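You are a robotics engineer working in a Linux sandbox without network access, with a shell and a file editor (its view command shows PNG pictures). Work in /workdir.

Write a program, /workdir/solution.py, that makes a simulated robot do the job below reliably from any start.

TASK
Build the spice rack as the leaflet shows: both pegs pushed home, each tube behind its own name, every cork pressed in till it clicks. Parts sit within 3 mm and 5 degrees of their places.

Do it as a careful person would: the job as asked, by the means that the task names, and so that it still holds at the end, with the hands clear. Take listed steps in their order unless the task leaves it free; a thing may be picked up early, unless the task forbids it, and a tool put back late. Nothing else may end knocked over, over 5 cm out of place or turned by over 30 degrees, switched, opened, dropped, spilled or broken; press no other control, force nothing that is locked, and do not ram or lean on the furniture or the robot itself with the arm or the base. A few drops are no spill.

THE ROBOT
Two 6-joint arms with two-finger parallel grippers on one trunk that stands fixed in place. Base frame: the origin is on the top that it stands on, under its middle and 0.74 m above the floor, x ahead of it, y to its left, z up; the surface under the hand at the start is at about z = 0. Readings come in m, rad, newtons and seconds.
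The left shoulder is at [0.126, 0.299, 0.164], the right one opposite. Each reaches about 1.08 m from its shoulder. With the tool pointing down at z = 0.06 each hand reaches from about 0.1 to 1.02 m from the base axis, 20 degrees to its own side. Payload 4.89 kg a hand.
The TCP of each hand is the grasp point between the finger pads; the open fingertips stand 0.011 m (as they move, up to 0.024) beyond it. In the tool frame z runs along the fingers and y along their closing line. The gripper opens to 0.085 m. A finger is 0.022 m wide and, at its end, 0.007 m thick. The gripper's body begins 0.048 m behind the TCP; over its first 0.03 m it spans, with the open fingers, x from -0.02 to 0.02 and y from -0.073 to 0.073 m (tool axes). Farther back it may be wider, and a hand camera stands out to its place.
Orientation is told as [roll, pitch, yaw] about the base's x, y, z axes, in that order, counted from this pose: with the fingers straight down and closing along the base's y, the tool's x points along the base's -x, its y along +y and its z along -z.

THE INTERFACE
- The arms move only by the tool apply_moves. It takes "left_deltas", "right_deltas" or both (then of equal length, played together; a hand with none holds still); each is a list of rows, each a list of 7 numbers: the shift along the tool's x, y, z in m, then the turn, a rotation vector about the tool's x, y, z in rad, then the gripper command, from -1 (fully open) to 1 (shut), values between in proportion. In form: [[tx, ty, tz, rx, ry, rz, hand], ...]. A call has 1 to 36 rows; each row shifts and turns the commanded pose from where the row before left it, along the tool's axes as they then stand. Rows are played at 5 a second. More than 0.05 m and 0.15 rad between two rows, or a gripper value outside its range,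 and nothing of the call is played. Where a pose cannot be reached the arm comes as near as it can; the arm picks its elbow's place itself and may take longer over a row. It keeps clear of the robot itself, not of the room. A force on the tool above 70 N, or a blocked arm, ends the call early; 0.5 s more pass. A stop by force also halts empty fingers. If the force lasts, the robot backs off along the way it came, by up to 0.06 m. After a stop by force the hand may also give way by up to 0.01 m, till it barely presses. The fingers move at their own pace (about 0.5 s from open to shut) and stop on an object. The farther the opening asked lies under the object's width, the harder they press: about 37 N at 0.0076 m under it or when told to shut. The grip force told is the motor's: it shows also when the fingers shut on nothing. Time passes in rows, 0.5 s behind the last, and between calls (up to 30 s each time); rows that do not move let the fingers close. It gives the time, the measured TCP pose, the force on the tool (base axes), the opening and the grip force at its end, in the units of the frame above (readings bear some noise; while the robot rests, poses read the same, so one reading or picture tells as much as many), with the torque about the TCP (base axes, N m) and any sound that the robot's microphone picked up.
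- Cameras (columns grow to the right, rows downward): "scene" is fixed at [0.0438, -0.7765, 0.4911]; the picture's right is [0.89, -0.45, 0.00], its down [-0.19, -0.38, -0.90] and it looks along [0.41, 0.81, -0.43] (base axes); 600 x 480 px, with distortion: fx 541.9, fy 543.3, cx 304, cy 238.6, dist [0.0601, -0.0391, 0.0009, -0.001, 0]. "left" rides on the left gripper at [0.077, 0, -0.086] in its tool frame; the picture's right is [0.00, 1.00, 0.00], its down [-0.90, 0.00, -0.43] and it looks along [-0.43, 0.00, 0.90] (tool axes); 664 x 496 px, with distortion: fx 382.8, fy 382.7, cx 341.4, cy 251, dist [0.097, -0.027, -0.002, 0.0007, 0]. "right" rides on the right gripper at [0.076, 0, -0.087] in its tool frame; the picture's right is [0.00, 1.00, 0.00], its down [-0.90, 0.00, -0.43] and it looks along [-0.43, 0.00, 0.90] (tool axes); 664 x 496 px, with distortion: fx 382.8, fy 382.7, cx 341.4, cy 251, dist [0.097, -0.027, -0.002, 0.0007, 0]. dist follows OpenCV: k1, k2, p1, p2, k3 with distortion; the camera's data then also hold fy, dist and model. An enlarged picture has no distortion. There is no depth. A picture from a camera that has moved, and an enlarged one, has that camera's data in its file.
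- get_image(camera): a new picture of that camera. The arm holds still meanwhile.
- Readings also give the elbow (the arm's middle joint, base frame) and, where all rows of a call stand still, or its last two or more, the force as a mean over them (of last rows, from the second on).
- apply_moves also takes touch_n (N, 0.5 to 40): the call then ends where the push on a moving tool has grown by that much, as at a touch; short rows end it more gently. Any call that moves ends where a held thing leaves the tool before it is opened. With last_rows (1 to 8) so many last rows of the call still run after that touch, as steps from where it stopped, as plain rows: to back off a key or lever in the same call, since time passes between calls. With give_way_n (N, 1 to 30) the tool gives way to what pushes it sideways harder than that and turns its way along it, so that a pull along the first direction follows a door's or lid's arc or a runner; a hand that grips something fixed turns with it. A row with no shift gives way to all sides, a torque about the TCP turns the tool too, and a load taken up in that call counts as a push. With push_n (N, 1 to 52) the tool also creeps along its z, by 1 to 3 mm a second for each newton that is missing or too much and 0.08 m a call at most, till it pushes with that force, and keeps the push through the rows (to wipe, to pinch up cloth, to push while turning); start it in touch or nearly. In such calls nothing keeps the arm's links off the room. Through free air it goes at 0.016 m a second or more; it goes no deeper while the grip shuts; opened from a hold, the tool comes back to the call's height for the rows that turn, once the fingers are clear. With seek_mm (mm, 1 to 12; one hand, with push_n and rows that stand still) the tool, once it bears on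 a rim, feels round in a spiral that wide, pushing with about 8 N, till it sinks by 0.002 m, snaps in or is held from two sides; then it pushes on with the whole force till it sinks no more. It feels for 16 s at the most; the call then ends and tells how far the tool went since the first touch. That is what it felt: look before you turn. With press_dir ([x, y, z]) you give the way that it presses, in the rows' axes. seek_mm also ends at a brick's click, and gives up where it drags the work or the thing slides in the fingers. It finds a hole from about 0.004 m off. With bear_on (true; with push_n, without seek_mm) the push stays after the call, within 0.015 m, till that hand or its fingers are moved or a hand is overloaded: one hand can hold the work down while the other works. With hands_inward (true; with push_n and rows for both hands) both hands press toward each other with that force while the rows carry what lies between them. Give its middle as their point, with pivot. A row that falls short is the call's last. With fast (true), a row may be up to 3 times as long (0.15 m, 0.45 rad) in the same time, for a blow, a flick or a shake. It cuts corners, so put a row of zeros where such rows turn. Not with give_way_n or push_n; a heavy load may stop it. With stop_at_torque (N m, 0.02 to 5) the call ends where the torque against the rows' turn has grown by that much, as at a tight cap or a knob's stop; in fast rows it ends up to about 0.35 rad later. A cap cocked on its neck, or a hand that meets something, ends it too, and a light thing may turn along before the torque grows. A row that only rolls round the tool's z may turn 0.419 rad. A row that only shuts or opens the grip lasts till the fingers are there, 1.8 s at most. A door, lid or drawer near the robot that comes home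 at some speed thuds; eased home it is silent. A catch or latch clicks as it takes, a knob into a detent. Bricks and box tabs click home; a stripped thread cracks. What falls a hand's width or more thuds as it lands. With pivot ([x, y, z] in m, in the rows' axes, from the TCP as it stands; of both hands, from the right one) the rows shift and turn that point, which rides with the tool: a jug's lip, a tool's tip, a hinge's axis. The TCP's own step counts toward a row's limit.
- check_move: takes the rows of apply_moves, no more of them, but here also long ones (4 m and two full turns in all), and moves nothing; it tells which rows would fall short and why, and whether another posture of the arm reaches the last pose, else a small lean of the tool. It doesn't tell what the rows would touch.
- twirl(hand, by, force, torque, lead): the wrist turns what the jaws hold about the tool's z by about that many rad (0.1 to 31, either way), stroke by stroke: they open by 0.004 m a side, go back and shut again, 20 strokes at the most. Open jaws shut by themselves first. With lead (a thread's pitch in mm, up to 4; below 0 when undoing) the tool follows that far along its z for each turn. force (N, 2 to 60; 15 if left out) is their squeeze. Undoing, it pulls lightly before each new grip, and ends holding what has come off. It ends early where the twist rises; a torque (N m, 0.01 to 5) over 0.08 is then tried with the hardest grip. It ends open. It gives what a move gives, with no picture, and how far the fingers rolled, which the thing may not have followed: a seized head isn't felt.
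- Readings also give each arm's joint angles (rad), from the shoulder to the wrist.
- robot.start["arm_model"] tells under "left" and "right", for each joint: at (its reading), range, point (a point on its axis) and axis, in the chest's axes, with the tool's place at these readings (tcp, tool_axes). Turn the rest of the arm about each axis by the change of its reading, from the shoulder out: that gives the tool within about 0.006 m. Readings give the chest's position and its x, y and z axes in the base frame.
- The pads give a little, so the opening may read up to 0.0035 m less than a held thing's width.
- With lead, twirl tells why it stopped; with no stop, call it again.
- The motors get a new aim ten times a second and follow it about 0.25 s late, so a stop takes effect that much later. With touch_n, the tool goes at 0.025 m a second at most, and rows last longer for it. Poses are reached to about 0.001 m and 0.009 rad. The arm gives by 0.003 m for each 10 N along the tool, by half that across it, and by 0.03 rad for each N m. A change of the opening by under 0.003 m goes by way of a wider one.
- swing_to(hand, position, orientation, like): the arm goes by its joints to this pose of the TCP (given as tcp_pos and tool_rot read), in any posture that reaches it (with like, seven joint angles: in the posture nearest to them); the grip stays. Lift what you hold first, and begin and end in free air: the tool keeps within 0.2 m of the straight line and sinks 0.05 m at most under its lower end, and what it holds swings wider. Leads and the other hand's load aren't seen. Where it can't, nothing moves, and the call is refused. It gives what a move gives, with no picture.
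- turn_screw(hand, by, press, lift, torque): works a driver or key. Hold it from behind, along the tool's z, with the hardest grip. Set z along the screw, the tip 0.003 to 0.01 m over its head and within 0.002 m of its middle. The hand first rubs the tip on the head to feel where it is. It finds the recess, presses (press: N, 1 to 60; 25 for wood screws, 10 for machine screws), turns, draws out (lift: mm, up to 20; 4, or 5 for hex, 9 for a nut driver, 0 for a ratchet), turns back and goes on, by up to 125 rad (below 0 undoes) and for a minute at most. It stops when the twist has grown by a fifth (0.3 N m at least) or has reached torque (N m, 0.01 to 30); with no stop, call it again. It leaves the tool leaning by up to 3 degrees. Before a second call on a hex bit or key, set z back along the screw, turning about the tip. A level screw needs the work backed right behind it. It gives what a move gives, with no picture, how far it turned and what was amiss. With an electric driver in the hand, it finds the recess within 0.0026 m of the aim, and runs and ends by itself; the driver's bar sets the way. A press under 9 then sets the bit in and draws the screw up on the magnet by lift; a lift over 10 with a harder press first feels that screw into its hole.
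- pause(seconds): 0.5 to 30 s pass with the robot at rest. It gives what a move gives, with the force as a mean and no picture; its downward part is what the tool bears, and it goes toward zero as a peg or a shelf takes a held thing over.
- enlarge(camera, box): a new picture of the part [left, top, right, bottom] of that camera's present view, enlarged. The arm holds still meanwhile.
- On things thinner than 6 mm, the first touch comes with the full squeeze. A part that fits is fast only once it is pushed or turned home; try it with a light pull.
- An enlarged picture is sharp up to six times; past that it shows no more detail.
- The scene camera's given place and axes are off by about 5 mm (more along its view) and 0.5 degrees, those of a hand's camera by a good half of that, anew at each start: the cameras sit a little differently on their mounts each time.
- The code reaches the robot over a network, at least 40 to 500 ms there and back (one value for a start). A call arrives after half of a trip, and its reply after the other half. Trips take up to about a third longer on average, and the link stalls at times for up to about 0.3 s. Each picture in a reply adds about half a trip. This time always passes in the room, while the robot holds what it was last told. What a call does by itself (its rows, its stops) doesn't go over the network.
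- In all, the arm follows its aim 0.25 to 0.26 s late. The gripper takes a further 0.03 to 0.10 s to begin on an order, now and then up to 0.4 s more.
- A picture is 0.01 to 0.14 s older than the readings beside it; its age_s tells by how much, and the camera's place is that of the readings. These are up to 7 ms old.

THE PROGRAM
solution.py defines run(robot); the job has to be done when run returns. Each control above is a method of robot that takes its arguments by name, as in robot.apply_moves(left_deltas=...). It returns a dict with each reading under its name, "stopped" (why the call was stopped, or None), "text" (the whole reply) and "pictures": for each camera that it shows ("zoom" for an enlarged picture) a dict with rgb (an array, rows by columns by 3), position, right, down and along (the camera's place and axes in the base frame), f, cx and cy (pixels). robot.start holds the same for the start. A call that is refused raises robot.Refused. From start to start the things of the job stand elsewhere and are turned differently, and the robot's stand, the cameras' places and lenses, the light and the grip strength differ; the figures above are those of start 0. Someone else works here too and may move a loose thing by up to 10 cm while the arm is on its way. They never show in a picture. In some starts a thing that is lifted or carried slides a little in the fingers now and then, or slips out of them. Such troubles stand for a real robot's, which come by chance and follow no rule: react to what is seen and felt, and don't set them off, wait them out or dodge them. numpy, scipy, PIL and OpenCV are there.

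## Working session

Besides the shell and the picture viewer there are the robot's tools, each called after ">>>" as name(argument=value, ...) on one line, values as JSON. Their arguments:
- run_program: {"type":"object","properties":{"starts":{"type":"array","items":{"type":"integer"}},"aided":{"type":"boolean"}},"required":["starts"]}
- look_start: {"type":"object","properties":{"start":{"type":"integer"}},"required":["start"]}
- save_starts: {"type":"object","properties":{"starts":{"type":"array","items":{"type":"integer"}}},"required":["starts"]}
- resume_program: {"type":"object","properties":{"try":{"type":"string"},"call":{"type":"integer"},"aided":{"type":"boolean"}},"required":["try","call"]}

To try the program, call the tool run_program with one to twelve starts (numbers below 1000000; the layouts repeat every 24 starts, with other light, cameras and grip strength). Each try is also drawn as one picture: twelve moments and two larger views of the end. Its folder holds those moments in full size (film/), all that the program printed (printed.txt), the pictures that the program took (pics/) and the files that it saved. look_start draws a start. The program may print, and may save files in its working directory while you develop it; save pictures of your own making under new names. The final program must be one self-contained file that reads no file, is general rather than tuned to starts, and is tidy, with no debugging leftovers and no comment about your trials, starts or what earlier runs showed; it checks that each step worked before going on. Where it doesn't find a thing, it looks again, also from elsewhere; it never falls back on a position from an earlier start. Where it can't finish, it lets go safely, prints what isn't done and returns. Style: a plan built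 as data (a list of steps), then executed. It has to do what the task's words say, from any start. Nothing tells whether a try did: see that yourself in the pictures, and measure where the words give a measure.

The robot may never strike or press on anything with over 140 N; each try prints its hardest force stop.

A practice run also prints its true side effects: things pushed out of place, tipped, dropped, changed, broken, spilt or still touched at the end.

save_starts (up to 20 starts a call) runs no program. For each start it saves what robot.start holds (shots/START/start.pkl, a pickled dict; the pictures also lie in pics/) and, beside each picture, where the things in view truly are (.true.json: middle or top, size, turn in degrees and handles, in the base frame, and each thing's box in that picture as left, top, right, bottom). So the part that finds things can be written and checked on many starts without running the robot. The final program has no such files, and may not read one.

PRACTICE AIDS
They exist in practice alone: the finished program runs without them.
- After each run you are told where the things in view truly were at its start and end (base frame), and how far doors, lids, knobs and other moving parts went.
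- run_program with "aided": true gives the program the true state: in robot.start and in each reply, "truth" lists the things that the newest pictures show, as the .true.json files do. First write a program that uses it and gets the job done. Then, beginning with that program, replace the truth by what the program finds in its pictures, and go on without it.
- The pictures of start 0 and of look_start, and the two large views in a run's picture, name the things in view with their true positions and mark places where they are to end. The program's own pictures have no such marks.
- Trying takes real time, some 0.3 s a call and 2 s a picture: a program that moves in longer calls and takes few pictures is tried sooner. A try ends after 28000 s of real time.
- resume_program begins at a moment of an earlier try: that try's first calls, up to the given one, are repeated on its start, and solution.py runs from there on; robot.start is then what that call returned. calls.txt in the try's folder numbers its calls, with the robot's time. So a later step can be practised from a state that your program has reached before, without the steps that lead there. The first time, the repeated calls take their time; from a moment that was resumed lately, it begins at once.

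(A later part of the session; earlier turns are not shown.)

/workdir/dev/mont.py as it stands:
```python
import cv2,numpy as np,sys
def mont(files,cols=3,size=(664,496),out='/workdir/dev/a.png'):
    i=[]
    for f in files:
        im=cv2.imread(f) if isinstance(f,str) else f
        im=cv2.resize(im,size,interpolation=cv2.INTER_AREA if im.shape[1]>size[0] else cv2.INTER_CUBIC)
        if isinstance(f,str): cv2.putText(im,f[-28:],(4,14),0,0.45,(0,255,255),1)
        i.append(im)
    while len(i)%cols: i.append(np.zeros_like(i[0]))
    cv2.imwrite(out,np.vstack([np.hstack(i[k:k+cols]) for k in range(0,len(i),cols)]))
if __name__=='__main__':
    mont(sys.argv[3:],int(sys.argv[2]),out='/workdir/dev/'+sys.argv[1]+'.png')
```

```bash
cd /workdir; cat src/d_arm.py src/e_plan.py
```

```text
# ---------------------------------------------------------------- moving an arm

ROWS = 36
GIVE = 0.3 * MM  # how far the arm gives for each newton
MARGINS = (0.025, 0.012, 0.005)
LEVELS = (0.14, 0.2, 0.26, 0.32, 0.38, 0.46)
CAMERA = pose((0.0765, 0, -0.0865), turn((0, -0.445, 0)) @ turn((0, 0, np.pi / 2)))  # in the tool frame
DETOURS = [((x, 0, z), twist) for x, z in ((0, 0), (0.06, 0.03), (-0.06, 0.03), (0.14, 0.06), (-0.14, 0.06))
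           for twist in (0, 0.5, -0.5)]


def aimed(eye, target, yaw):
    """The tool pose that has its camera at the eye, looking at the target."""
    along = (target - eye) / norm(target - eye)
    right = np.cross([np.cos(yaw), np.sin(yaw), 0], along)
    right /= norm(right)
    return pose(eye, np.c_[right, np.cross(along, right), along]) @ inv(CAMERA)


def straight(A, B, count):
    step = difference(B, A)
    return np.array([nudged(A, step * t) for t in np.linspace(0, 1, count + 1)[1:]])


def paced(poses):
    """Rows along a finely sampled leg, starting and ending slowly."""
    steps = np.array([difference(b, a) for a, b in zip(poses, poses[1:])])
    effort = np.maximum(norm(steps[:, :3]) / 0.042, norm(steps[:, 3:]) / 0.125)
    effort = np.r_[0, np.cumsum(effort + 1e-9)]
    count = int(np.ceil(effort[-1])) + 2
    speed = np.minimum(1, 0.35 * np.minimum(np.arange(count) + 1, count - np.arange(count)))
    at = np.interp(np.cumsum(speed) / speed.sum() * effort[-1], effort, np.arange(len(poses)))
    index = np.minimum(at.astype(int), len(steps) - 1)
    return [nudged(poses[i], steps[i] * (a - i)) for i, a in zip(index, at)]


class Arm:
    """One arm with its gripper and camera. Every move starts from the measured pose."""

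    def __init__(self, cell, hand):
        self.cell, self.hand = cell, hand
        self.gap = OPEN
        self.load = None
        self.hold = None  # the pose of the load in the tool frame
        self.origin = None  # and the pose at which it was taken
        self.mount = np.zeros(6)  # how the camera sits off its given place
        self.refused = []  # poses that the robot has said it cannot reach

    def read(self, name):
        return np.array(self.cell.reply[f"{self.hand}_{name}"])

    @property
    def T(self):
        return pose(self.read("tcp_pos"), Rotation.from_euler("xyz", self.read("tool_rot")).as_matrix()) @ DOWN

    @property
    def q(self):
        return inverse(self.hand, self.T)[0]

    @property
    def other(self):
        return next(arm for arm in self.cell.arms if arm is not self)

    @property
    def overlap(self):
        """How far the load reaches in between the fingers."""
        return fingertip(self.read("finger_gap")) - place(self.hold, fixed_edges(self.load.kind)[:, :3])[:, 2].min()

    def riders(self):
        """Spheres of the gripper and its load, in the tool frame, with room for the load to slide."""
        balls = gripper_spheres(self.read("finger_gap"))
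        if self.load is None:
            return balls
        load = LOAD_SPHERES[self.load.kind]
        slid = [place(shifted(self.hold, slide * UP), load[:, :3]) for slide in (0, 0.6 * self.overlap)]
        return np.vstack([balls] + [np.c_[centres, load[:, 3]] for centres in slid])

    def spheres(self, q):
        centres, radii = arm_spheres(self.hand, q, gripper_spheres(self.read("finger_gap")))
        return np.vstack([np.c_[centres[0], radii], FEET[self.hand]])

    def room(self, poses, riders, ignore=(), other_q=PARKED):
        """As Table.room, with the poses that the robot has refused as further obstacles."""
        poses = np.reshape(poses, (-1, 4, 4))
        things, robot = self.cell.table.room(self.hand, inverse(self.hand, poses), riders,
                                             self.other.spheres(other_q), [*ignore, self.load])
        for T in self.refused:
            unlike = norm((poses - T)[:, :3, 3]) + 0.06 * norm((poses - T)[:, :3, :3].reshape(-1, 9))
            robot = np.minimum(robot, unlike[:, None] - 0.015)
        return things, robot

    def crowding(self, moves, riders, ignore=()):
        """For each list of poses, how tight it is there; infinite where the arm cannot go."""
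        shape = np.shape(moves)[:2] + (-1,)
        things, robot = (gaps.reshape(shape).min(axis=1) for gaps in self.room(moves, riders, ignore))
        tight = np.exp(-things / 0.006).sum(axis=1) / 20 + np.exp(-np.maximum(robot, 0) / 0.015).sum(axis=1) / 5
        elbow = inverse(self.hand, moves)[:, 2].reshape(shape[:2]).min(axis=1)
        tight += 3 * np.maximum(0, 1 - elbow)  # an outstretched arm is inexact
        return np.where((things.min(axis=1) > 1.5 * MM) & (robot.min(axis=1) > 2 * MM), tight, np.inf)

    def rows(self, poses):
        """The argument that tells the robot to pass through these poses."""
        steps = [difference(inv(A) @ B, np.eye(4)) for A, B in zip([self.T, *poses], poses)]
        return {self.hand + "_deltas": [[*step.tolist(), 1 - 2 * self.gap / OPEN] for step in steps]}

    def falls_short(self, reply, poses):
        """Tells whether the reply names a pose as out of reach, and remembers that pose."""
        row = re.search(r"(out of reach|fall short)\D*(\d+)", reply["text"])
        if row:
            self.refused.append(poses[int(row[2]) - 1])
        return row is not None

    def play(self, poses, **options):
        """Plays poses as rows and returns why the arm stopped early, or None."""
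        for chunk in np.array_split(poses, -(-len(poses) // ROWS)):
            reply = self.cell.call("apply_moves", **self.rows(chunk), **options)
            if self.load and self.read("finger_gap") < 4 * MM:
                lost = self.let_go(0.03)
                self.cell.table.forget(lost)
                raise Trouble(f"the {lost.kind} slipped out of the fingers")
            if self.falls_short(reply, chunk):
                raise Trouble(f"the {self.hand} arm fell short of a pose")
            if reply["stopped"]:
                return reply["stopped"]
        return None

    def grip(self, gap):
        self.gap = gap
        self.play([self.T])

    def let_go(self, gap):
        thing, self.load = self.load, None
        thing.T = self.T @ self.hold
        self.grip(gap)
        return thing

    def follow(self, poses):
        """A move through free air."""
        stopped = self.play([*poses, poses[-1]])
        if stopped:
            raise Trouble(stopped)

    def glide(self, goal):
        self.follow(paced([self.T, goal]))

    def aim(self, goal):
        """Takes up what error a move to the goal has left."""
        for _ in range(4):
            miss = difference(goal, self.T)
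            if norm(miss[:3]) < 0.3 * MM and norm(miss[3:]) < 0.003:
                break
            self.follow([nudged(self.T, 0.7 * miss)])

    def feel(self, goal, force=5, pace=5 * MM):
        """Moves slowly toward the goal, and tells whether a touch ended the move."""
        step = difference(goal, self.T)
        count = int(max(norm(step[:3]) / pace, norm(step[3:]) / 0.05)) + 1
        return self.play(straight(self.T, goal, count), touch_n=force) is not None

    def route(self, goal):
        """Legs to the goal that keep clear of everything: up, across by the joints, and down."""
        riders, other_q, dice = self.riders(), self.other.q, self.cell.dice
        near, robot = self.room([self.T, goal], riders, other_q=other_q)
        from_robot = np.clip(robot.min(axis=0) - 2 * MM, -0.03, 0)

        def clear(leg, need):
            things, robot = self.room(leg, riders, other_q=other_q)
            return (things >= need).all() and (robot >= from_robot).all()

        def lifts(T, room):
            heights = [0] + [level - T[2, 3] for level in LEVELS if level > T[2, 3] + 0.01]
            legs = [[T, *straight(T, raised(T, height), 12)] for height in heights]
            return [leg for leg in legs if clear(leg, np.minimum(room - 2 * MM, MARGINS[-1]))]

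        def across(A, B):
            qa, qb = inverse(self.hand, [A, B])
            count = int(np.nan_to_num(np.abs(qb - qa).max()) / 0.03) + 2
            return forward(self.hand, np.linspace(qa, qb, count))[0]

        ups, downs = lifts(self.T, near[0]), lifts(goal, near[1])
        for margin in MARGINS:
            need = np.minimum(margin, near.min(axis=0) - 2 * MM)
            if margin > MARGINS[-1]:
                need[WRIST:] = margin
            pairs = list(product(*([leg for leg in legs if clear(leg[-1], need)] for legs in (ups, downs))))
            for up, down in sorted(pairs, key=lambda pair: pair[0][-1][2, 3] ** 2 + pair[1][-1][2, 3] ** 2):
                if clear(across(up[-1], down[-1]), need):
                    return [up, across(up[-1], down[-1]), down[::-1]]
            for _ in range(80 if pairs else 0):
                up, down = pairs[dice.integers(len(pairs))]
                via = flat(*dice.uniform((0.25, -0.3, 0.2, -np.pi), (0.6, 0.3, 0.55, np.pi))) @ DOWN
                legs = [across(up[-1], via), across(via, down[-1])]
                if all(clear(leg, need) for leg in legs):
                    return [up, *legs, down[::-1]]
        raise NoWay(f"no clear way for the {self.hand} arm")

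    def travel(self, goal, then=()):
        """Goes to the goal once the robot has confirmed the route, and the poses that are to follow."""
        for _ in range(3):
            legs = [leg for leg in self.route(goal) if norm(difference(leg[0], leg[-1])) > MM]
            poses = [T for leg in legs for T in paced(leg)] or [goal]
            some = [*poses[::-1][::len(poses) // (ROWS - len(then)) + 1][::-1], *then]
            if not self.falls_short(self.cell.call("check_move", **self.rows(some)), some):
                return self.follow(poses)
        raise NoWay(f"the {self.hand} arm would meet the robot's body")

    def park(self):
        if np.abs(self.q - PARKED).max() > 0.05:
            self.travel(forward(self.hand, PARKED)[0][0])

    def look(self):
        picture = self.cell.call("get_image", camera=self.hand)["pictures"][self.hand]
        return View(picture, self, np.vstack([TRUNK] + [arm.spheres(arm.q) for arm in self.cell.arms]))

    def look_from(self, eye, target, yaw):
        """A view of the target from as near to the eye point and yaw as the arm gets."""
        self.other.park()
        for shift, twist in DETOURS:
            goal = aimed(np.add(eye, shift), target, yaw + twist)
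            if np.isfinite(self.crowding([[goal, raised(goal, -0.02)]], self.riders())):
                with suppress(NoWay):
                    self.travel(goal)
                    return self.look()
        raise NoWay(f"the {self.hand} camera cannot be brought over that place")


# ---------------------------------------------------------------- the plan

@dataclass(frozen=True, eq=False)
class Step:
    """Builds one part in: it is put at a seat that is given in the frame of another part."""
    name: str
    kind: str
    onto: str
    seat: np.ndarray


PLAN = [
    *(Step(f"upright {n}", "upright", "plinth", flat(x * MM, ROW * MM, 10 * MM)) for n, x in enumerate(ENDS, 1)),
    Step("rail", "rail", "plinth", flat(0, ROW * MM, 76 * MM)),
    *(Step(f"peg {n}", "peg", f"upright {n}", flat(0, -14 * MM, 84.5 * MM)) for n in (1, 2)),
    *(Step(f"tube {n}", "tube", "plinth", flat(x * MM, ROW * MM, 14 * MM)) for n, x in enumerate(POCKETS, 1)),
    *(Step(f"cork {n}", "cork", f"tube {n}", flat(0, 0, 118 * MM)) for n in range(1, 8)),
]


@dataclass(frozen=True)
class Handling:
    """How a kind of part is gripped and put in. Lengths are in mm, in the part's frame."""
    grips: list  # point, closing axis, width, and how far the fingertips pass the point
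    spins: int  # turns about its z at which it looks the same
    hovers: list  # from its seat to places where the camera sees that seat
    entry: tuple  # from its seat to where the way in begins
    caught: float  # this near to its seat it stays in when let go
    push: tuple  # where the shut fingertips push it home
    force: float = 6  # newtons, at which the way in ends
    release: float = 0  # how far short of its seat the hand lets go


X, Y = np.eye(3)[:2]
HANDLING = {
    "upright": Handling([((0, 0, 65), X, 18, 14), ((0, 0, 50), Y, 44, 8)], spins=2, hovers=[(0, 0, 60)],
                        entry=(0, 0, 18), caught=7, push=(0, 0, 101)),
    "rail": Handling([((0, 0, 7), Y, 44, 4)], spins=2, hovers=[(0, 70, 70), (0, -90, 70)],
                     entry=(0, 0, 39), caught=20, push=(20, 0, 14)),
    "peg": Handling([((0, -23, 0), X, 16, 5.5), ((0, -23, 0), -X, 16, 5.5)], spins=1,
                    hovers=[(0, 37, 55), (0, 10, 75)], entry=(0, -43, 0.5), caught=22, push=(0, -43, -4),
                    force=3, release=15),  # a gripped peg would jam if it went all the way
    "tube": Handling([((0, 0, 105), Y, 24.8, 18), ((0, 0, 112), Y, 24.8, 4), ((0, 0, 60), Y, 24.8, 4)], spins=24,
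                     hovers=[(0, 0, 120)], entry=(0, 0, 80), caught=4, push=(0, 0, 130), force=10),
    "cork": Handling([((0, 0, 18.5), Y, 26.3, 8), ((0, 0, 13), Y, 26.3, 4)], spins=24, hovers=[(0, 0, 55)],
                     entry=(0, 0, 16), caught=7, push=(0, 0, 25.5), force=12),
}
LEANS = (0, 8, -8, 15, -15, 30, -30, 45, -45, 90, -90, 135, -135, 180)
STAND_OFF = 0.06
MIDDLE = np.array([0.35, -0.05, 0])  # of the part of the table that both arms reach well


@dataclass(eq=False)
class Seat:
    """Where a thing is to go; entry and hovers are shifts from there, as in Handling."""
    T: np.ndarray
    entry: np.ndarray
    hovers: list

    @property
    def out(self):
        return self.entry / norm(self.entry)


@dataclass(eq=False)
class Grasp:
    """A way to bring a thing to its seat."""
    cost: float
    arm: Arm
    thing: Thing
    hold: np.ndarray  # the thing's pose in the tool frame
    width: float
    opening: float
    spin: np.ndarray  # how the thing is turned in its seat, where it looks the same
    hover: int


@cache
def holds(kind):
    """Holds of a kind as (cost, pose in the tool frame, width, opening), the plainest first."""
    found = []
    for rank, (point, across, width, depth) in enumerate(HANDLING[kind].grips):
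        for lean, shallower, slack in product(np.radians(LEANS), (0, 4, 9), (16, 7)):
            if shallower <= 11 * np.sin(abs(lean)) + 2:
                z = turn(lean * across) @ -UP
                tcp = np.array(point) * MM + z * ((depth - shallower) * MM - fingertip(width * MM))
                cost = 0.7 * rank + min(4 * abs(lean), 3) + shallower / 4 + (slack < 10)
                found.append((cost, inv(pose(tcp, np.c_[np.cross(across, z), across, z])), width * MM,
                              (width + slack) * MM))
    return sorted(found, key=lambda hold: hold[0])


def backed(tool, distance):
    return tool @ pose((0, 0, -distance))


def taking(tool):
    """The poses that the tool passes as it takes a thing at this pose."""
    return [backed(tool, STAND_OFF), backed(tool, STAND_OFF / 2), tool, raised(tool, 0.03), raised(tool, 0.08)]


def seat_of(step, table):
    T, handling = table.named(step.onto).T @ step.seat, HANDLING[step.kind]
    return Seat(T, T[:3, :3] @ handling.entry * MM, np.array(handling.hovers) @ T[:3, :3].T * MM)


def resting_place(T):
    return Seat(T, 0.025 * UP, [0.06 * UP])


def from_above(tools):
    """Which tool poses point well down, with the fingers closing along a level line."""
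    return (tools[..., 2, 2] < -0.6) & (np.abs(tools[..., 2, 1]) < 0.1)


def best_grasp(arms, things, seat):
    """The arm, thing and hold that bring one of the things to the seat most easily, or None."""
    kind = things[0].kind
    spins = np.array([flat(yaw=yaw) for yaw in np.linspace(0, 2 * np.pi, HANDLING[kind].spins, endpoint=False)])
    best = None
    for (plain, hold, width, opening), arm in product(holds(kind), arms):
        plain += 0.5 * (np.abs(arm.other.q - PARKED).max() > 0.05)
        puts = seat.T @ spins @ inv(hold)
        takes = {thing: thing.T @ spins @ inv(hold) for thing in things}
        takes = {thing: tools for thing, tools in takes.items() if from_above(tools).any()}
        if best and plain > best.cost or not takes or not from_above(puts).any():
            continue
        fingers, good = gripper_spheres(opening), from_above(puts)
        putting = np.full((len(seat.hovers), len(spins)), np.inf)
        for costs, hover in zip(putting, seat.hovers):
            costs[good] = arm.crowding([[T, backed(T, STAND_OFF), shifted(T, seat.entry), shifted(T, hover)]
                                        for T in puts[good]], fingers, things)
        for thing, tools in takes.items() if np.isfinite(putting).any() else []:
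            getting, good = np.full(len(spins), np.inf), from_above(tools)
            getting[good] = arm.crowding([taking(T) for T in tools[good]], fingers, [thing])
            roll, seat_roll = (np.nan_to_num(inverse(arm.hand, poses)[:, 5]) for poses in (tools, puts))
            costs = plain + thing.failures[arm.hand] + getting[:, None] + putting.min(axis=0)
            costs += 0.05 * (np.abs(roll[:, None] - seat_roll) + np.abs(roll[:, None]) + np.abs(seat_roll))
            if kind == "tube":  # its label is to face the way that the plinth's names do
                costs += 1 - np.eye(len(spins))
            i, j = np.unravel_index(np.argmin(costs), costs.shape)
            if costs[i, j] < (best.cost if best else np.inf):
                best = Grasp(costs[i, j], arm, thing, hold @ inv(spins[i]), width, opening,
                             spins[j] @ inv(spins[i]), int(np.argmin(putting[:, j])))
    return best


def best_push(arms, thing, seat, reach):
    """The arm and tool pose with which shut fingertips push the thing home from that far out."""
    tips = place(seat.T, np.array(HANDLING[thing.kind].push) * MM)
    yaws = heading(seat.T) + np.radians([90, 270] if thing.kind == "peg" else [0, 90, 180, 270])
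    tools = [flat(*tips + fingertip(0) * UP, yaw) @ DOWN for yaw in yaws]
    starts = [shifted(tool, reach * seat.out) for tool in tools]
    moves = [[tool, start, backed(start, STAND_OFF)] for tool, start in zip(tools, starts)]
    costs = np.array([arm.crowding(moves, gripper_spheres(0), [thing])
                      + [0.1 * norm(difference(tool, arm.T) * [5, 5, 5, 1, 1, 1]) for tool in tools] for arm in arms])
    i, j = np.unravel_index(np.argmin(costs), costs.shape)
    if np.isinf(costs[i, j]):
        raise Trouble(f"no room to push the {thing.kind} home")
    return arms[i], tools[j]


def best_drag(arms, table, thing):
    """The arm, tool pose and shift with which shut fingertips draw the thing out into free room."""
    others, points = [t for t in table.things if t is not thing], thing.points
    top = points[points[:, 2] > points[:, 2].max() - 1.5 * MM].mean(axis=0)
    ways = [turn((0, 0, yaw)) @ X * 0.04 for yaw in np.radians(np.arange(0, 360, 15))]
    way = min(ways, key=lambda way: norm(thing.middle + way - MIDDLE)
              + sum(np.exp(-distance_to(others, points + share * way) / 0.03).mean() for share in (0.3, 1)))
    options = []
    for arm, yaw, lean in product(arms, np.radians(np.arange(0, 360, 30)), (0, 0.25, -0.25, 0.5, -0.5)):
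        tool = backed(flat(*top, yaw) @ DOWN @ pose(rotation=turn(lean * Y)), fingertip(0))
        moves = [[backed(tool, STAND_OFF), tool, shifted(tool, way)]]
        options.append((arm.crowding(moves, gripper_spheres(0), [thing])[0] + 4 * abs(lean), arm, tool))
    cost, arm, tool = min(options, key=lambda option: option[0])
    if np.isinf(cost) or top[2] > 0.05:
        raise Trouble(f"no way to grip the {thing.kind}, nor to draw it out")
    return arm, tool, way


def free_places(table, thing):
    """Poses at which the thing could be set down, the roomy ones first."""
    others = [t for t in table.things if t is not thing]
    spots = np.mgrid[0.24:0.5:0.02, -0.36:0.4:0.02, 0:1].reshape(3, -1).T
    room = np.minimum(distance_to(others, spots), 0.08) - 0.1 * norm(spots - MIDDLE)
    for _ in range(4):
        spot = spots[np.argmax(room)]
        room[norm(spots - spot) < 0.1] = -1
        yield from (t.T for t in restings(thing.kind, spot, 45) if distance_to(others, t.points).min() > 0.012)


def halfway(arms, table, things, seat):
    """A grasp and a resting place from which a thing that cannot go to its seat directly can."""
    for thing in things:
        for T in free_places(table, thing) if best_grasp(arms, [thing], resting_place(thing.T)) else []:
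            grasp = best_grasp(arms, [thing], resting_place(T))
            if grasp:
                now, thing.T = thing.T, T @ grasp.spin
                onward, thing.T = best_grasp(arms, [thing], seat), now
                if onward:
                    return grasp, resting_place(T)
    return None, None
```

```bash
cd /workdir; cat src/f_cell.py
```

```text
# ---------------------------------------------------------------- carrying the plan out

STOCK = {"leaflet": 1, "rail": 1, "block": 1, "holder": 1, "tube": 7, "upright": 2, "peg": 2, "cork": 7}
SURVEY = {  # where each camera stands, half a metre up, and the point of the table that it looks at
    "left": [((0.47, 0.36), (0.52, 0.42)), ((0.28, 0.28), (0.3, 0.36)),
             ((0.48, 0.08), (0.54, 0.06)), ((0.22, 0.05), (0.2, 0.0))],
    "right": [((0.24, -0.16), (0.22, -0.32)), ((0.49, -0.22), (0.54, -0.38)),
              ((0.47, -0.08), (0.48, -0.14)), ((0.3, -0.02), (0.3, 0.02))],
}
ATTEMPTS = 9


def well_seen(thing, views, around):
    return sum(len(visible_edges(thing, view, around)[0]) for view in views) > 0.4 * len(fixed_edges(thing.kind))


def leaning(distance, angle):
    """The freedom of a part that stands in a socket."""
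    return np.diag([0, 0, 0, angle, angle, 0])[3:5].tolist() + np.diag([distance] * 2 + [0] * 4)[:2].tolist()


def held_freedom(tool, T):
    """How a thing at pose T may be off in the fingers of the tool, if it has not slid."""
    x, y, z = tool[:3, :3].T
    lever = T[:3, 3] - place(tool, (0, 0, 0.015))
    shifts = [np.r_[shift, 0, 0, 0] for shift in (0.003 * x, 0.0025 * y)]
    return np.array(shifts + [np.r_[np.cross(axis, lever), axis] for axis in (0.01 * x, 0.015 * y, 0.01 * z)])


class Cell:
    """The robot at its table."""

    def __init__(self, robot):
        self.robot, self.reply = robot, robot.start
        self.table, self.dice = Table(), np.random.default_rng(0)
        self.arms = [Arm(self, hand) for hand in HANDS]
        self.busy = self.arms[0]  # the arm that works on the present step
        self.colours = None  # of the plinth's patches, in the order of its pockets
        self.clicked = False

    def call(self, control, **arguments):
        try:
            reply = getattr(self.robot, control)(**arguments)
        except self.robot.Refused as refusal:
            raise NoWay(str(refusal)) from refusal
        self.clicked |= "snap" in reply["text"]
        if control == "apply_moves":
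            self.reply = reply
        return reply

    # ---- finding things

    def survey(self, again=0):
        """Views of the whole table; each further survey takes them from other sides."""
        views = []
        for arm in self.arms[::-1]:
            for eye, target in SURVEY[arm.hand]:
                shift = self.dice.uniform(-0.06, 0.06, 3) * (again > 0)
                with suppress(Trouble):
                    views.append(arm.look_from(np.r_[eye, 0.5] + shift, np.r_[target, 0], 0.9 * np.sin(2 * again)))
        return views

    def circle_over(self, arm, point, height, yaws):
        views = []
        for yaw in yaws:
            out = np.array([np.cos(yaw), np.sin(yaw), 0])
            centre = np.array([*point[:2], 0])
            with suppress(Trouble):
                views.append(arm.look_from(centre - 0.06 * out + height * UP, centre + 0.03 * out, yaw))
        return views

    def set_up(self):
        """Finds the plinth, calibrates both cameras on it, and then finds all else."""
        table = self.table
        for arm in self.arms:
            arm.glide(raised(arm.T, 0.42 - arm.T[2, 3]))
        for again in range(3):
            views = self.survey(again)
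            own = {arm: [view for view in views if view.arm is arm] for arm in self.arms}
            found = [(support(plinth, own[arm], []), plinth) for arm in self.arms
                     for plinth in search("plinth", 1, own[arm], [], table.low, table.high)]
            if not found:
                continue
            plinth = max(found, key=lambda pair: pair[0])[1]
            for arm, side in zip(self.arms, (0.6, -0.6)):
                own[arm] += self.circle_over(arm, plinth.middle, 0.33, side + np.array([-1.9, -0.6, 0.6, 1.9]))
            if all(calibrate(arm, plinth, [v for v in own[arm] if well_seen(plinth, [v], [])]) for arm in self.arms):
                break
        else:
            raise Trouble("the plinth was not found")
        views = sum(own.values(), [])
        plinth.name, plinth.built = "plinth", True
        table.things = [plinth] + search("leaflet", 1, views, [plinth], table.low, table.high)
        table.high = np.array([border(views, table.things, 0, 0.66, 0.9) or table.high[0],
                               border(views, table.things, 1, 0.52, 0.9) or table.high[1]])
        table.low[1] = border(views, table.things, 1, -0.44, -0.8) or table.low[1]
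        self.colours = patch_colours(plinth, views, table.things)
        self.take_stock(views)

    def take_stock(self, views):
        """Drops from the model what the views show to be gone, and seeks all that is missing."""
        table = self.table
        for thing in [t for t in table.things if not t.built and well_seen(t, views, table.things)]:
            if fit(thing, views, lying_freedom(thing, 0.004), table.things) < FOUND:
                table.forget(thing)
        if well_seen(table.anchor, views, table.things) and not self.follow_rack(views):
            for plinth in search("plinth", 1, views, [t for t in table.things if not t.built], table.low, table.high):
                table.move_rack(table.named("plinth"), plinth.T)
        for kind, count in STOCK.items():
            missing = count - len(table.all(kind))
            if missing and kind == "tube":
                self.find_tubes(views)
            elif missing:
                table.things += search(kind, missing, views, table.things, table.low, table.high)
        table.last_seen = None

    def find_tubes(self, views):
        """Adds the missing tubes, each named after the patch on the plinth that has its colour."""
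        table = self.table
        wanted = [n for n in range(7) if table.named(f"tube {n + 1}") is None]
        tubes = [tube for holder in table.all("holder") for tube in tubes_in(holder, views, table.things)]
        if len(tubes) < len(wanted):
            tubes += search("tube", len(wanted) - len(tubes), views, table.things + tubes, table.low, table.high)
        if not tubes:
            return
        colours = [tube_colour(tube, views, table.things + tubes) for tube in tubes]
        unlike = cdist(colours, self.colours[wanted], "sqeuclidean")
        for i, j in zip(*linear_sum_assignment(unlike)):
            if unlike[i, j] < 0.5:
                tubes[i].name = f"tube {wanted[j] + 1}"
                table.things.append(tubes[i])

    def follow_rack(self, views):
        """Measures where the rack stands now; tells whether it was found."""
        anchor = self.table.anchor
        before = anchor.T
        found = fit(anchor, views, sliding(0.006, 0.025), self.table.things) > FOUND
        now, anchor.T = anchor.T, before
        if found:
            self.table.move_rack(anchor, now)
        return found

    def stands_out(self, step, views):
        """How far the step's part is seen to stand out of its seat, or None if it is not in it."""
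        self.follow_rack(views)
        seat, others = seat_of(step, self.table), [t for t in self.table.things if t.name != step.name]
        freedom = np.array([np.r_[0.004 * seat.out, 0, 0, 0], *leaning(0.001, 0.02)])
        guesses = [Thing(step.kind, shifted(seat.T, out * MM * seat.out))
                   for out in range(0, HANDLING[step.kind].caught + 4, 7)]
        scores = [fit(guess, views, freedom, others) for guess in guesses]
        return difference(guesses[np.argmax(scores)].T, seat.T)[:3] @ seat.out if max(scores) > FOUND else None

    def seek(self, step):
        """Looks again, first near by and then all over, till a part for the step is known."""
        table = self.table
        for again in range(4):
            if table.last_seen is not None:
                views = self.circle_over(self.arms[int(table.last_seen[1] > 0)], table.last_seen, 0.45, (-1.2, 0, 1.2))
            elif table.parts_for(step):
                return
            else:
                views = self.survey(again + 1)
            self.take_stock(views)
            if not table.parts_for(step) and self.stands_out(step, views) is not None:
                table.things.append(Thing(step.kind, seat_of(step, table).T, step.name, built=True))
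        if not table.parts_for(step):
            raise LookupError(f"no part for {step.name} was found")

    # ---- taking and putting

    def reach_for(self, step):
        """Brings a hand before a part; returns the grasp, and where it has to be set down first, if at all."""
        for _ in range(12):
            parts, seat = self.table.parts_for(step), seat_of(step, self.table)
            grasp, spot = best_grasp(self.arms, parts, seat), None
            if grasp is None:
                grasp, spot = halfway(self.arms, self.table, parts, seat)
            if grasp is None:
                self.draw_out(parts[self.dice.integers(len(parts))])
                raise Trouble(f"the {step.kind} could not be gripped where it lay, and was drawn out")
            arm, tool = grasp.arm, grasp.thing.T @ inv(grasp.hold)
            grasp.thing.failures[arm.hand] += 0.7
            arm.other.park()
            self.busy, arm.gap = arm, grasp.opening
            with suppress(NoWay):
                arm.travel(backed(tool, STAND_OFF), then=taking(tool))
                return grasp, spot
        raise Trouble(f"no {step.kind} can be reached")

    def draw_out(self, thing):
        """Draws a thing along the table with shut fingertips, away from what hems it in."""
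        arm, tool, way = best_drag(self.arms, self.table, thing)
        arm.other.park()
        self.busy, arm.gap = arm, 0
        arm.travel(backed(tool, STAND_OFF), then=[tool, shifted(tool, way)])
        self.table.forget(thing)
        arm.feel(backed(tool, 0.012))
        if arm.feel(backed(tool, -0.006), 2, pace=1.5 * MM):
            arm.play(straight(arm.T, shifted(arm.T, way), 16), push_n=3, press_dir=(-UP @ arm.T[:3, :3]).tolist())
        arm.feel(backed(arm.T, 0.01))

    def measure_part(self, thing, view):
        """Measures from close by where a loose part is and, if there is any doubt, which way up."""
        things, thing.close_ups = self.table.things, [view, *thing.close_ups]
        seen = fit(thing, [view], lying_freedom(thing, 0.008), things)
        if seen < SURE:
            better, T = best_resting(thing, thing.close_ups, things)
            if better > max(FOUND, support(thing, thing.close_ups, things) + 0.06):
                thing.T = T
                raise Trouble(f"the {thing.kind} lies another way than it seemed")
        if seen < FOUND:
            self.table.forget(thing)
            raise Trouble(f"the {thing.kind} is not where it was")

    def pick(self, grasp):
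        arm, thing, table = grasp.arm, grasp.thing, self.table
        for _ in range(3):
            before = thing.T
            self.measure_part(thing, arm.look())
            tool = thing.T @ inv(grasp.hold)
            if norm(difference(thing.T, before) * [1, 1, 1, 0.05, 0.05, 0.05]) < 5 * MM:
                break
            arm.travel(backed(tool, STAND_OFF), then=taking(tool))
        if np.isinf(arm.crowding([[tool, backed(tool, STAND_OFF / 2)]], arm.riders(), [thing])):
            raise Trouble(f"no room to grip the {thing.kind} that way")
        arm.glide(backed(tool, STAND_OFF - 5 * MM))
        if arm.feel(tool):
            table.forget(thing)
            raise Trouble(f"the fingers met something on their way to the {thing.kind}")
        arm.grip(0)
        if abs(arm.read("finger_gap") - grasp.width) > 3.5 * MM:
            arm.grip(grasp.opening)
            table.forget(thing)
            raise Trouble(f"the fingers did not shut on the {thing.kind}")
        off = difference(inv(arm.T) @ thing.T, grasp.hold)
        arm.load, arm.origin, thing.close_ups = thing, thing.T, []
        arm.hold = nudged(grasp.hold, off * [1, 0, 1, 0, 1, 0])  # the fingers centre and square what they grip
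        if arm.feel(shifted(arm.T, thing.way_out), 12):
            arm.feel(tool)
            arm.let_go(grasp.opening)
            raise Trouble(f"the {thing.kind} does not come free")
        thing.way_out = 0.03 * UP

    def measure_hold(self, arm, view):
        """Measures how the load sits in the fingers, where it may have slid or swung."""
        load, tool = arm.load, arm.T
        others, T = [t for t in self.table.things if t is not load], tool @ arm.hold
        firm = held_freedom(tool, T)
        slid = np.vstack([np.r_[0.004 * UP, 0, 0, 0], firm])
        swung = slid[[4, 0, 1, 2]] * [[10], [1], [1], [1]]
        guesses, scores = [Thing(load.kind, T)], []
        scores.append(fit(guesses[0], [view], firm, others))
        for slide, (freedom, doubt) in product(np.arange(0, arm.overlap, 0.008), ((slid, 0.06), (swung, 0.14))):
            if max(scores) + doubt < 0.85:
                guesses.append(Thing(load.kind, raised(T, -slide)))
                scores.append(fit(guesses[-1], [view], freedom, others) - doubt)
        if max(scores) < FOUND - 0.05:
            raise Trouble(f"the {load.kind} is not seen as it should be in the fingers")
        load.T = guesses[np.argmax(scores)].T
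        arm.hold = inv(tool) @ load.T

    def measure_seat(self, step, view):
        table = self.table
        if not self.follow_rack([view]):
            table.last_seen = table.anchor.middle
            raise Trouble("the rack is not where it was")
        base = table.named(step.onto)
        before = base.T
        if base.kind == "plinth":
            if fit(base, [view], sliding(0.0015, 0.004), table.things) < FOUND:
                base.T = before
        elif fit(base, [view], np.array(leaning(0.001, 0.03)), table.things) < FOUND:
            base.T = before
            raise Trouble(f"{base.name} is not seen in its place")

    def lead_in(self, arm, goal, seat, force, release=0):
        """Brings the tool from above to the goal by way of the entry; returns how far it fell short."""
        start, end = shifted(goal, seat.entry), shifted(goal, (release * MM - force * GIVE) * seat.out)
        if np.isinf(arm.crowding([[start, end]], gripper_spheres(arm.read("finger_gap") + 7 * MM))):
            raise Trouble(f"no room to put the {arm.load.kind} in that way")
        arm.glide(raised(start, max(0, arm.T[2, 3] - start[2, 3])))
        if not arm.feel(start):
            arm.aim(start)
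            arm.feel(end, force, pace=2.5 * MM)
        return difference(arm.T, goal)[:3] @ seat.out

    def set_down(self, arm, T, opening):
        """Puts the load down on the table, or back into the holder, at pose T."""
        spot = resting_place(T)
        arm.travel(shifted(T @ inv(arm.hold), spot.hovers[0]))
        with suppress(Trouble):
            self.measure_hold(arm, arm.look())
        self.lead_in(arm, T @ inv(arm.hold), spot, force=4)
        arm.let_go(opening).T = T
        arm.glide(backed(arm.T, STAND_OFF))

    def put_in(self, grasp, step):
        """Brings the load into its seat and lets go; tells whether it was felt to be home."""
        arm, thing, table, handling = grasp.arm, grasp.thing, self.table, HANDLING[step.kind]
        for _ in range(3):
            seat = seat_of(step, table)
            goal = seat.T @ grasp.spin @ inv(arm.hold)
            arm.travel(shifted(goal, seat.hovers[grasp.hover]), then=[shifted(goal, seat.entry), goal])
            view = arm.look()
            self.measure_hold(arm, view)
            self.measure_seat(step, view)
            seat, self.clicked = seat_of(step, table), False
            short = self.lead_in(arm, seat.T @ grasp.spin @ inv(arm.hold), seat, handling.force, handling.release)
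            if self.clicked or short < handling.caught * MM:
                arm.let_go(grasp.opening)
                thing.T, thing.name, thing.built = seat.T, step.name, True
                arm.glide(backed(arm.T, STAND_OFF))
                return self.clicked if step.kind == "cork" else short < 1.5 * MM
            print(f"{step.name}: stopped {short / MM:.0f} mm short of its seat")
            arm.feel(shifted(arm.T, max(0, 1.1 * norm(seat.entry) - short) * seat.out), 10)
        raise Trouble("it does not go in")

    def push_home(self, step, out):
        """Pushes a part that stands out of its seat with shut fingers; tells whether it got home."""
        thing, seat, reach = self.table.named(step.name), seat_of(step, self.table), max(out, 0) + 6 * MM
        arm, tool = best_push(self.arms, thing, seat, reach)
        if arm is not self.busy:
            arm.other.park()
        self.busy, arm.gap = arm, 0
        start, force = shifted(tool, reach * seat.out), 1.5 * HANDLING[step.kind].force
        arm.travel(backed(start, STAND_OFF), then=[start, tool])
        if not arm.feel(start):
            arm.feel(shifted(tool, -force * GIVE * seat.out), force, pace=1.5 * MM)
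        short = difference(arm.T, tool)[:3] @ seat.out
        arm.glide(shifted(arm.T, 6 * MM * seat.out))
        arm.gap = 0.05
        arm.glide(backed(arm.T, STAND_OFF))
        return short < 2 * MM

    def bring(self, step):
        """Fetches a part for the step and puts it in; tells whether it was felt to be home."""
        for _ in range(3):
            grasp, spot = self.reach_for(step)
            self.pick(grasp)
            if spot is None:
                return self.put_in(grasp, step)
            self.set_down(grasp.arm, spot.T @ grasp.spin, grasp.opening)
        raise Trouble(f"the {step.kind} could not be turned the right way")

    def check(self, step):
        """Looks, from elsewhere too if need be, how far the step's part stands out of its seat."""
        thing = self.table.named(step.name)
        out = self.stands_out(step, [self.busy.look()])
        if out is None:
            out = self.stands_out(step, self.circle_over(self.busy, thing.middle, 0.36, (-1.2, 0, 1.2)))
        if out is None:
            self.table.forget(thing)
            raise Trouble("it is not in its seat")
        return out

    def build(self, step):
        self.seek(step)
        home = not self.table.parts_for(step)[0].built and self.bring(step)
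        seat = seat_of(step, self.table)
        unsure = (2.5 + 2.5 * seat.out[2]) * MM  # from above, a height is seen less exactly
        out = self.check(step)
        for pushes in range(3):
            if home and (out < unsure or pushes == 2):
                return
            if pushes < 2:
                home, out = self.push_home(step, out), self.check(step)
        thing = self.table.named(step.name)
        thing.T, thing.built, thing.way_out = shifted(thing.T, out * seat.out), False, seat.entry
        raise Trouble("it does not go home, and is taken out again")

    def make_safe(self):
        """Puts down what a hand holds, and lifts that hand clear."""
        arm = self.busy
        opening = arm.read("finger_gap") + 8 * MM
        for T in [arm.origin, *free_places(self.table, arm.load)] if arm.load else []:
            if arm.load:
                with suppress(Trouble):
                    self.set_down(arm, T, opening)
        if arm.load:
            with suppress(Trouble):
                arm.feel(raised(arm.T, -arm.T[2, 3]), 3)
        if arm.load:
            self.table.forget(arm.let_go(opening))
        with suppress(Trouble):
            arm.glide(raised(arm.T, np.clip(0.22 - arm.T[2, 3], 0, 0.08)))

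    def carry_out(self, step):
        """Tries a step anew after each trouble; tells whether it was done."""
        for _ in range(ATTEMPTS):
            try:
                self.build(step)
                return True
            except Trouble as trouble:
                print(f"{step.name}: {trouble}")
                self.make_safe()
        return False


def run(robot):
    cell, left = Cell(robot), list(PLAN)
    try:
        cell.set_up()
        for step in PLAN:
            if cell.carry_out(step):
                left.remove(step)
            elif not any(part.built for part in cell.table.parts_for(step)):
                break
    except (Trouble, LookupError) as trouble:
        print("Stopped:", trouble)
        cell.make_safe()
    for arm in cell.arms:
        with suppress(Trouble):
            arm.park()
    print("Not done: " + ", ".join(step.name for step in left) if left else "The rack is built.")
```

```bash
cd /workdir; cat dev/wrap.py dev/rec.py dev/tiles.py dev/sum.py; ls runs | tail -30
```

```text
# ================= dev logging (not part of the final program)
import pickle as _pk, time as _tm, traceback as _tb, sys as _sys
np.set_printoptions(precision=1, suppress=True, linewidth=200)
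_L = open('log.txt', 'w'); _REC = []; _N = [0]; _CELL = [None]
def _log(*a): print(*a, file=_L, flush=True)
_print = print
def print(*a, **k):
    _print(*a, **k)
    if 'file' not in k: _log('!!', *a)
_look0 = Arm.look
def _look(self):
    v = _look0(self); v.n = _N[0]; _N[0] += 1
    v.call = _CALLS[0]; _REC.append(('view', v.n, self.hand, {a.hand: (a.q, float(a.read('finger_gap'))) for a in self.cell.arms}, self.T, {k: x for k, x in v.lens.items() if k != 'rgb'})); return v
Arm.look = _look
_fit0 = fit
def fit(thing, views, freedom, around=()):
    T0 = thing.T; who = _sys._getframe(1).f_code.co_name; s = _fit0(thing, views, freedom, around)
    if who == '<listcomp>': who = _sys._getframe(2).f_code.co_name
    if who not in ('search', 'calibrate', 'tubes_in', 'best_resting'):
        d = difference(thing.T, T0); d[:3] = thing.middle - Thing(thing.kind, T0).middle
        R = views[0].arm.T[:3, :3]; d = np.r_[d[:3] @ R, d[3:] @ R]
        _log(f'   fit {who} {thing.kind} v{[v.n for v in views] if len(views) < 4 else len(views)} s={s:.2f} d={d * 1e3}')
        _REC.append(('fit', who, thing.kind, T0, thing.T, [v.n for v in views], {v.arm.hand: v.arm.mount for v in views}, np.array(freedom), [(t.kind, t.T) for t in around if t is not thing], s))
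    return s
_call0 = Cell.call
_CALLS = [0]
def _call(self, control, **k):
    r = _call0(self, control, **k); _CALLS[0] += 1
    if control == 'check_move' and 'every row' not in r['text']: _log(f"   check {_CALLS[0]} {r['text'][-170:]}")
    if control != 'apply_moves': return r
    h = next(iter(k))[:-7]
    ex = [l for l in r['text'].split('\n') if not l.startswith(('time_s', 'left_', 'right_', 'chest', 'left joints', 'right joints', 'truth', 'stops so far')) and l.strip()]
    if ex or r['stopped'] or 'touch_n' in k or norm(np.array(r[h + '_ft_force'])) > 3:
        _log(f"   call {_CALLS[0]} t={r['time_s']:.0f} {h} {_sys._getframe(3).f_code.co_name} F={np.array(r[h + '_ft_force'])} gap={r[h + '_finger_gap']}", *[e[:110] for e in ex])
    return r
Cell.call = _call
def _wrap(cls, name, say):
    f = getattr(cls, name)
    def g(self, *a, **k):
        r = None
        try:
            r = f(self, *a, **k); return r
        finally:
            _log(say(self, r, *a))
    setattr(cls, name, g)
_wrap(Cell, 'lead_in', lambda s, r, arm, *a: f'   short {r if r is None else round(r * 1e3, 1)}')
_wrap(Cell, 'take_stock', lambda s, r, v: f'stock {dict(Counter(t.kind for t in s.table.things))} {s.table.low * 1e3} {s.table.high * 1e3}')
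_wrap(Cell, 'stands_out', lambda s, r, *a: f'   out {r if r is None else round(r * 1e3, 1)}')
_wrap(Cell, 'push_home', lambda s, r, *a: f'   pushed {r}')
_mh0 = Cell.measure_hold
def _mh(self, arm, view):
    h = arm.hold; k = arm.load.kind; m = Thing(k, h).middle; _mh0(self, arm, view); d = difference(arm.hold, h); d[:3] = Thing(k, arm.hold).middle - m
    _log(f'   HOLD {k} v{view.n} {d * 1e3}')
Cell.measure_hold = _mh
_pick0 = Cell.pick
def _pick(self, g):
    _log(f"pick {g.thing.kind} {g.thing.name} at {g.thing.middle * 1e3} {g.arm.hand} cost {g.cost:.1f} lean {np.degrees(np.arccos(np.clip(-g.hold[2, 2], -1, 1))):.0f} call {_CALLS[0]}"); _pick0(self, g)
Cell.pick = _pick
_build0 = Cell.carry_out
def _build(self, st):
    _CELL[0] = self
    _REC.append(('state', st.name, _CALLS[0], [(t.kind, t.T, t.name, t.built) for t in self.table.things], {a.hand: a.mount for a in self.arms}, self.table.low, self.table.high, self.colours))
    _log(f"== {st.name} call {_CALLS[0]} t={self.reply['time_s']:.0f}"); return _build0(self, st)
Cell.carry_out = _build
_wrap(Cell, 'draw_out', lambda s, r, t: f'pick-drag {t.kind} {t.middle * 1e3}')
_DROPS = []
if DROP_TEST:
    _rows0 = Arm.rows
    def _rows(self, poses):
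        k = _rows0(self, poses); f = _sys._getframe(1)
        if self.load and _DROPS and _STEP[0] in _DROPS and f.f_code.co_name == 'play' and _sys._getframe(3).f_code.co_name == 'travel' and len(poses) > 8:
            _DROPS.remove(_STEP[0]); rows = k[self.hand + '_deltas']; i = int(_RNG.integers(2, min(len(rows), 30) - 1))
            g = 1 - 2 * (float(self.read('finger_gap')) + 0.012) / OPEN
            rows[:] = rows[:i] + [r[:6] + [g] for r in rows[i:i + 2]] + [[0] * 6 + [g]] + [[0] * 6 + [1]] * 3
            print(f'INJECT {_STEP[0]} row {i}/{len(poses)} at', (poses[i][:3, 3] * 1e3).round())
        return k
    Arm.rows = _rows
    _STEP = [None]; _co = Cell.carry_out
    def _co2(self, st):
        global _RNG
        if _STEP[0] is None:
            _RNG = np.random.default_rng(int(self.robot.start['pictures']['scene']['rgb'].sum()))
            _DROPS.extend([f'tube {_RNG.integers(1, 8)}', *(f'cork {n}' for n in _RNG.choice(7, 2, replace=False) + 1), _RNG.choice(['upright 1', 'upright 2', 'rail', 'peg 1', 'peg 2'])])
        _STEP[0] = st.name
        if self.table.named(st.onto) is None or not self.table.named(st.onto).built: return True
        try: ok = _co(self, st)
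        except LookupError as e: print(e); ok = False
        if not ok: print('FAILED', st.name)
        return ok or st.kind not in ('upright', 'rail')
    Cell.carry_out = _co2
_run0 = run
def run(robot):
    t0 = _tm.time()
    try: _run0(robot)
    except Exception: print(_tb.format_exc()[-900:])
    _print(f'real {_tm.time() - t0:.0f}s cpu {_tm.process_time():.0f}s calls {_CALLS[0]} pics {_N[0]}')
    _pk.dump(_REC, open('rec.pkl', 'wb'))
"""offline access to a run's recorded views and fits"""
import glob,pickle,sys,os,json
os.chdir('/workdir'); sys.path.insert(0,'/workdir/dev')
for f in sorted(glob.glob('/workdir/src/[a-f]*.py')): exec(compile(open(f).read(),f,'exec'))
from mont import mont
np.set_printoptions(precision=2,suppress=True,linewidth=170)
class A_:
    def __init__(s,h): s.hand=h; s.mount=np.zeros(6)
class Run:
    def __init__(s,name):
        s.dir=sorted(glob.glob(f'/workdir/runs/{name}*'))[0]
        s.rec=pickle.load(open(s.dir+'/rec.pkl','rb'))
        s.pics=[f for f in sorted(glob.glob(s.dir+'/pics/*.png'),key=lambda f:int(os.path.basename(f).split('_')[0])) if not os.path.basename(f).startswith('000')]
        s.vrec={r[1]:r for r in s.rec if r[0]=='view'}
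        s.fits=[r for r in s.rec if r[0]=='fit']; s.states=[r for r in s.rec if r[0]=='state']
        s.arms={h:A_(h) for h in HANDS}
        if s.states:
            for h in HANDS: s.arms[h].mount=s.states[-1][4][h]
        s.pics=s.pics[len(s.pics)-len(s.vrec):]
    def view(s,n):
        _,_,hand,qs,T,lens=s.vrec[n]
        S=[TRUNK]
        for h in HANDS:
            c,r=arm_spheres(h,qs[h][0],gripper_spheres(qs[h][1])); S+=[np.c_[c[0],r],FEET[h]]
        v=View(dict(lens,rgb=cv2.imread(s.pics[n])[:,:,::-1]),s.arms[hand],np.vstack(S)); v.tool=T; v.n=n; v.gap=qs[hand][1]
        return v
    def fits_of(s,n,who=None): return [f for f in s.fits if f[5]==[n] and (who is None or f[1]==who)]
def crop(view,layers,around=(),size=(660,660),pad=25,box=None):
    """layers: [(thing,colour)]"""
    uvs=[visible_edges(t,view,list(around))[1] for t,_ in layers]
    a=np.vstack(uvs+[view.project(layers[0][0].middle)[None]]); lo,hi=np.clip(a.min(0)-pad,0,view.size),np.clip(a.max(0)+pad,0,view.size)
    if box: lo,hi=np.array(box[:2]),np.array(box[2:])
    k=min(np.array(size)/(hi-lo)); c=(lo+hi)/2; t=np.array(size)/2-k*c
    im=cv2.warpAffine(view.rgb[:,:,::-1].astype(np.uint8),np.array([[k,0,t[0]],[0,k,t[1]]]),size,flags=cv2.INTER_CUBIC)
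    for uv,(_,col) in zip(uvs,layers):
        for u in uv*k+t: cv2.circle(im,(int(u[0]*16),int(u[1]*16)),22,col,-1,cv2.LINE_AA,4)
    cv2.putText(im,f'v{view.n}',(4,16),0,0.6,(0,255,255),1)
    return im
RED,GREEN=(0,0,255),(0,255,0)
def show(run,items,cols=3,size=(660,660)):
    ims=[]
    for n,who in items:
        v=run.view(n)
        fs=run.fits_of(n,who); groups={}
        for f in fs: groups.setdefault((f[1],f[2]),[]).append(f)
        for g in groups.values():
            f=list(max(g,key=lambda f:f[9])); f[3]=g[0][3]
            ims.append(crop(v,[(Thing(f[2],f[3]),RED),(Thing(f[2],f[4]),GREEN)],[Thing(k,T) for k,T in f[8]],size))
    mont(ims,min(cols,len(ims)),size)
if __name__=='__main__':
    show(Run(sys.argv[1]),[(int(a.split(':')[0]),(a.split(':')+[None])[1]) for a in sys.argv[2:]])
import sys; sys.path.insert(0,'/workdir/dev')
from rec import *
def tile(run,n,who,size=(660,660)):
    v=run.view(n); g=run.fits_of(n,who); f=max(g,key=lambda f:f[9])
    return crop(v,[(Thing(f[2],g[0][3]),RED),(Thing(f[2],f[4]),GREEN)],[Thing(k,T) for k,T in f[8]],size)
if __name__=='__main__':
    ims=[]
    for a in sys.argv[1:]:
        r,n,who=a.split(':'); ims.append(tile(Run(r),int(n),who))
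    mont(ims,min(3,len(ims)),(660,660))
import sys,re,glob
def summ(f,full):
    out=[];cur=None
    for l in open(f):
        l=l.strip()
        if l.startswith('=='): cur=[l.split(' call')[0][3:]+'@'+l.split('call ')[1].split()[0]]; out.append(cur); continue
        if cur is None: continue
        if l.startswith('pick'): m=re.search(r'\] (\w)\w+ cost (\S+) lean (\d+)',l); cur.append(m[1].upper()+(f'/{m[3]}' if m[3]!='0' else ''))
        elif l.startswith('HOLD'):
            d=[float(x) for x in re.findall(r'-?\d+\.\d*',l.split('[')[1])]
            if max(map(abs,d[:3]))>2 or max(map(abs,d[3:]))>25: cur.append(f'HOLD{l.split()[2]}{d}')
        elif l.startswith('short'): cur.append('s'+l.split()[1])
        elif l.startswith('out'): cur.append('o'+l.split()[1])
        elif l.startswith('pushed'): cur.append('P'+l.split()[1][0])
        elif l.startswith('!!'): cur.append('!'+l.split(': ',1)[-1][:40])
        elif l.startswith('check'): cur.append('chk')
        elif l.startswith('call'):
            F=[float(x) for x in re.findall(r'-?\d+\.\d*',l.split('F=')[1].split(']')[0])]; n=sum(x*x for x in F)**.5
            if 'heard' in l: cur.append(l.split('heard: ')[1].split()[0][:5])
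            if n>15: cur.append(f'F{n:.0f}')
    print('#',f.split('/')[-2],' | '.join(' '.join(c) for c in out if full or any(x[0] in '!HF' or x=='chk' or x=='PF' or (x[0]=='P' and not c[0].startswith('peg')) or x[:2] in('R/','L/') and int(x[2:])>20 for x in c[1:])))
for a in sys.argv[1:]:
    if a!='-f':
        for f in sorted(glob.glob(f'/workdir/runs/{a}*/log.txt')): summ(f,'-f' in sys.argv)
016_start21
016_start22
016_start26
016_start34
016_start35
017_start0
018_start0
018_start1
018_start2
019_start0
020_start0
021_start0
022_start0
023_start0
024_start121
024_start126
024_start134
024_start136
024_start139
024_start141
025_start123
025_start124
025_start125
025_start127
025_start128
025_start129
025_start130
025_start131
025_start132
025_start133
```

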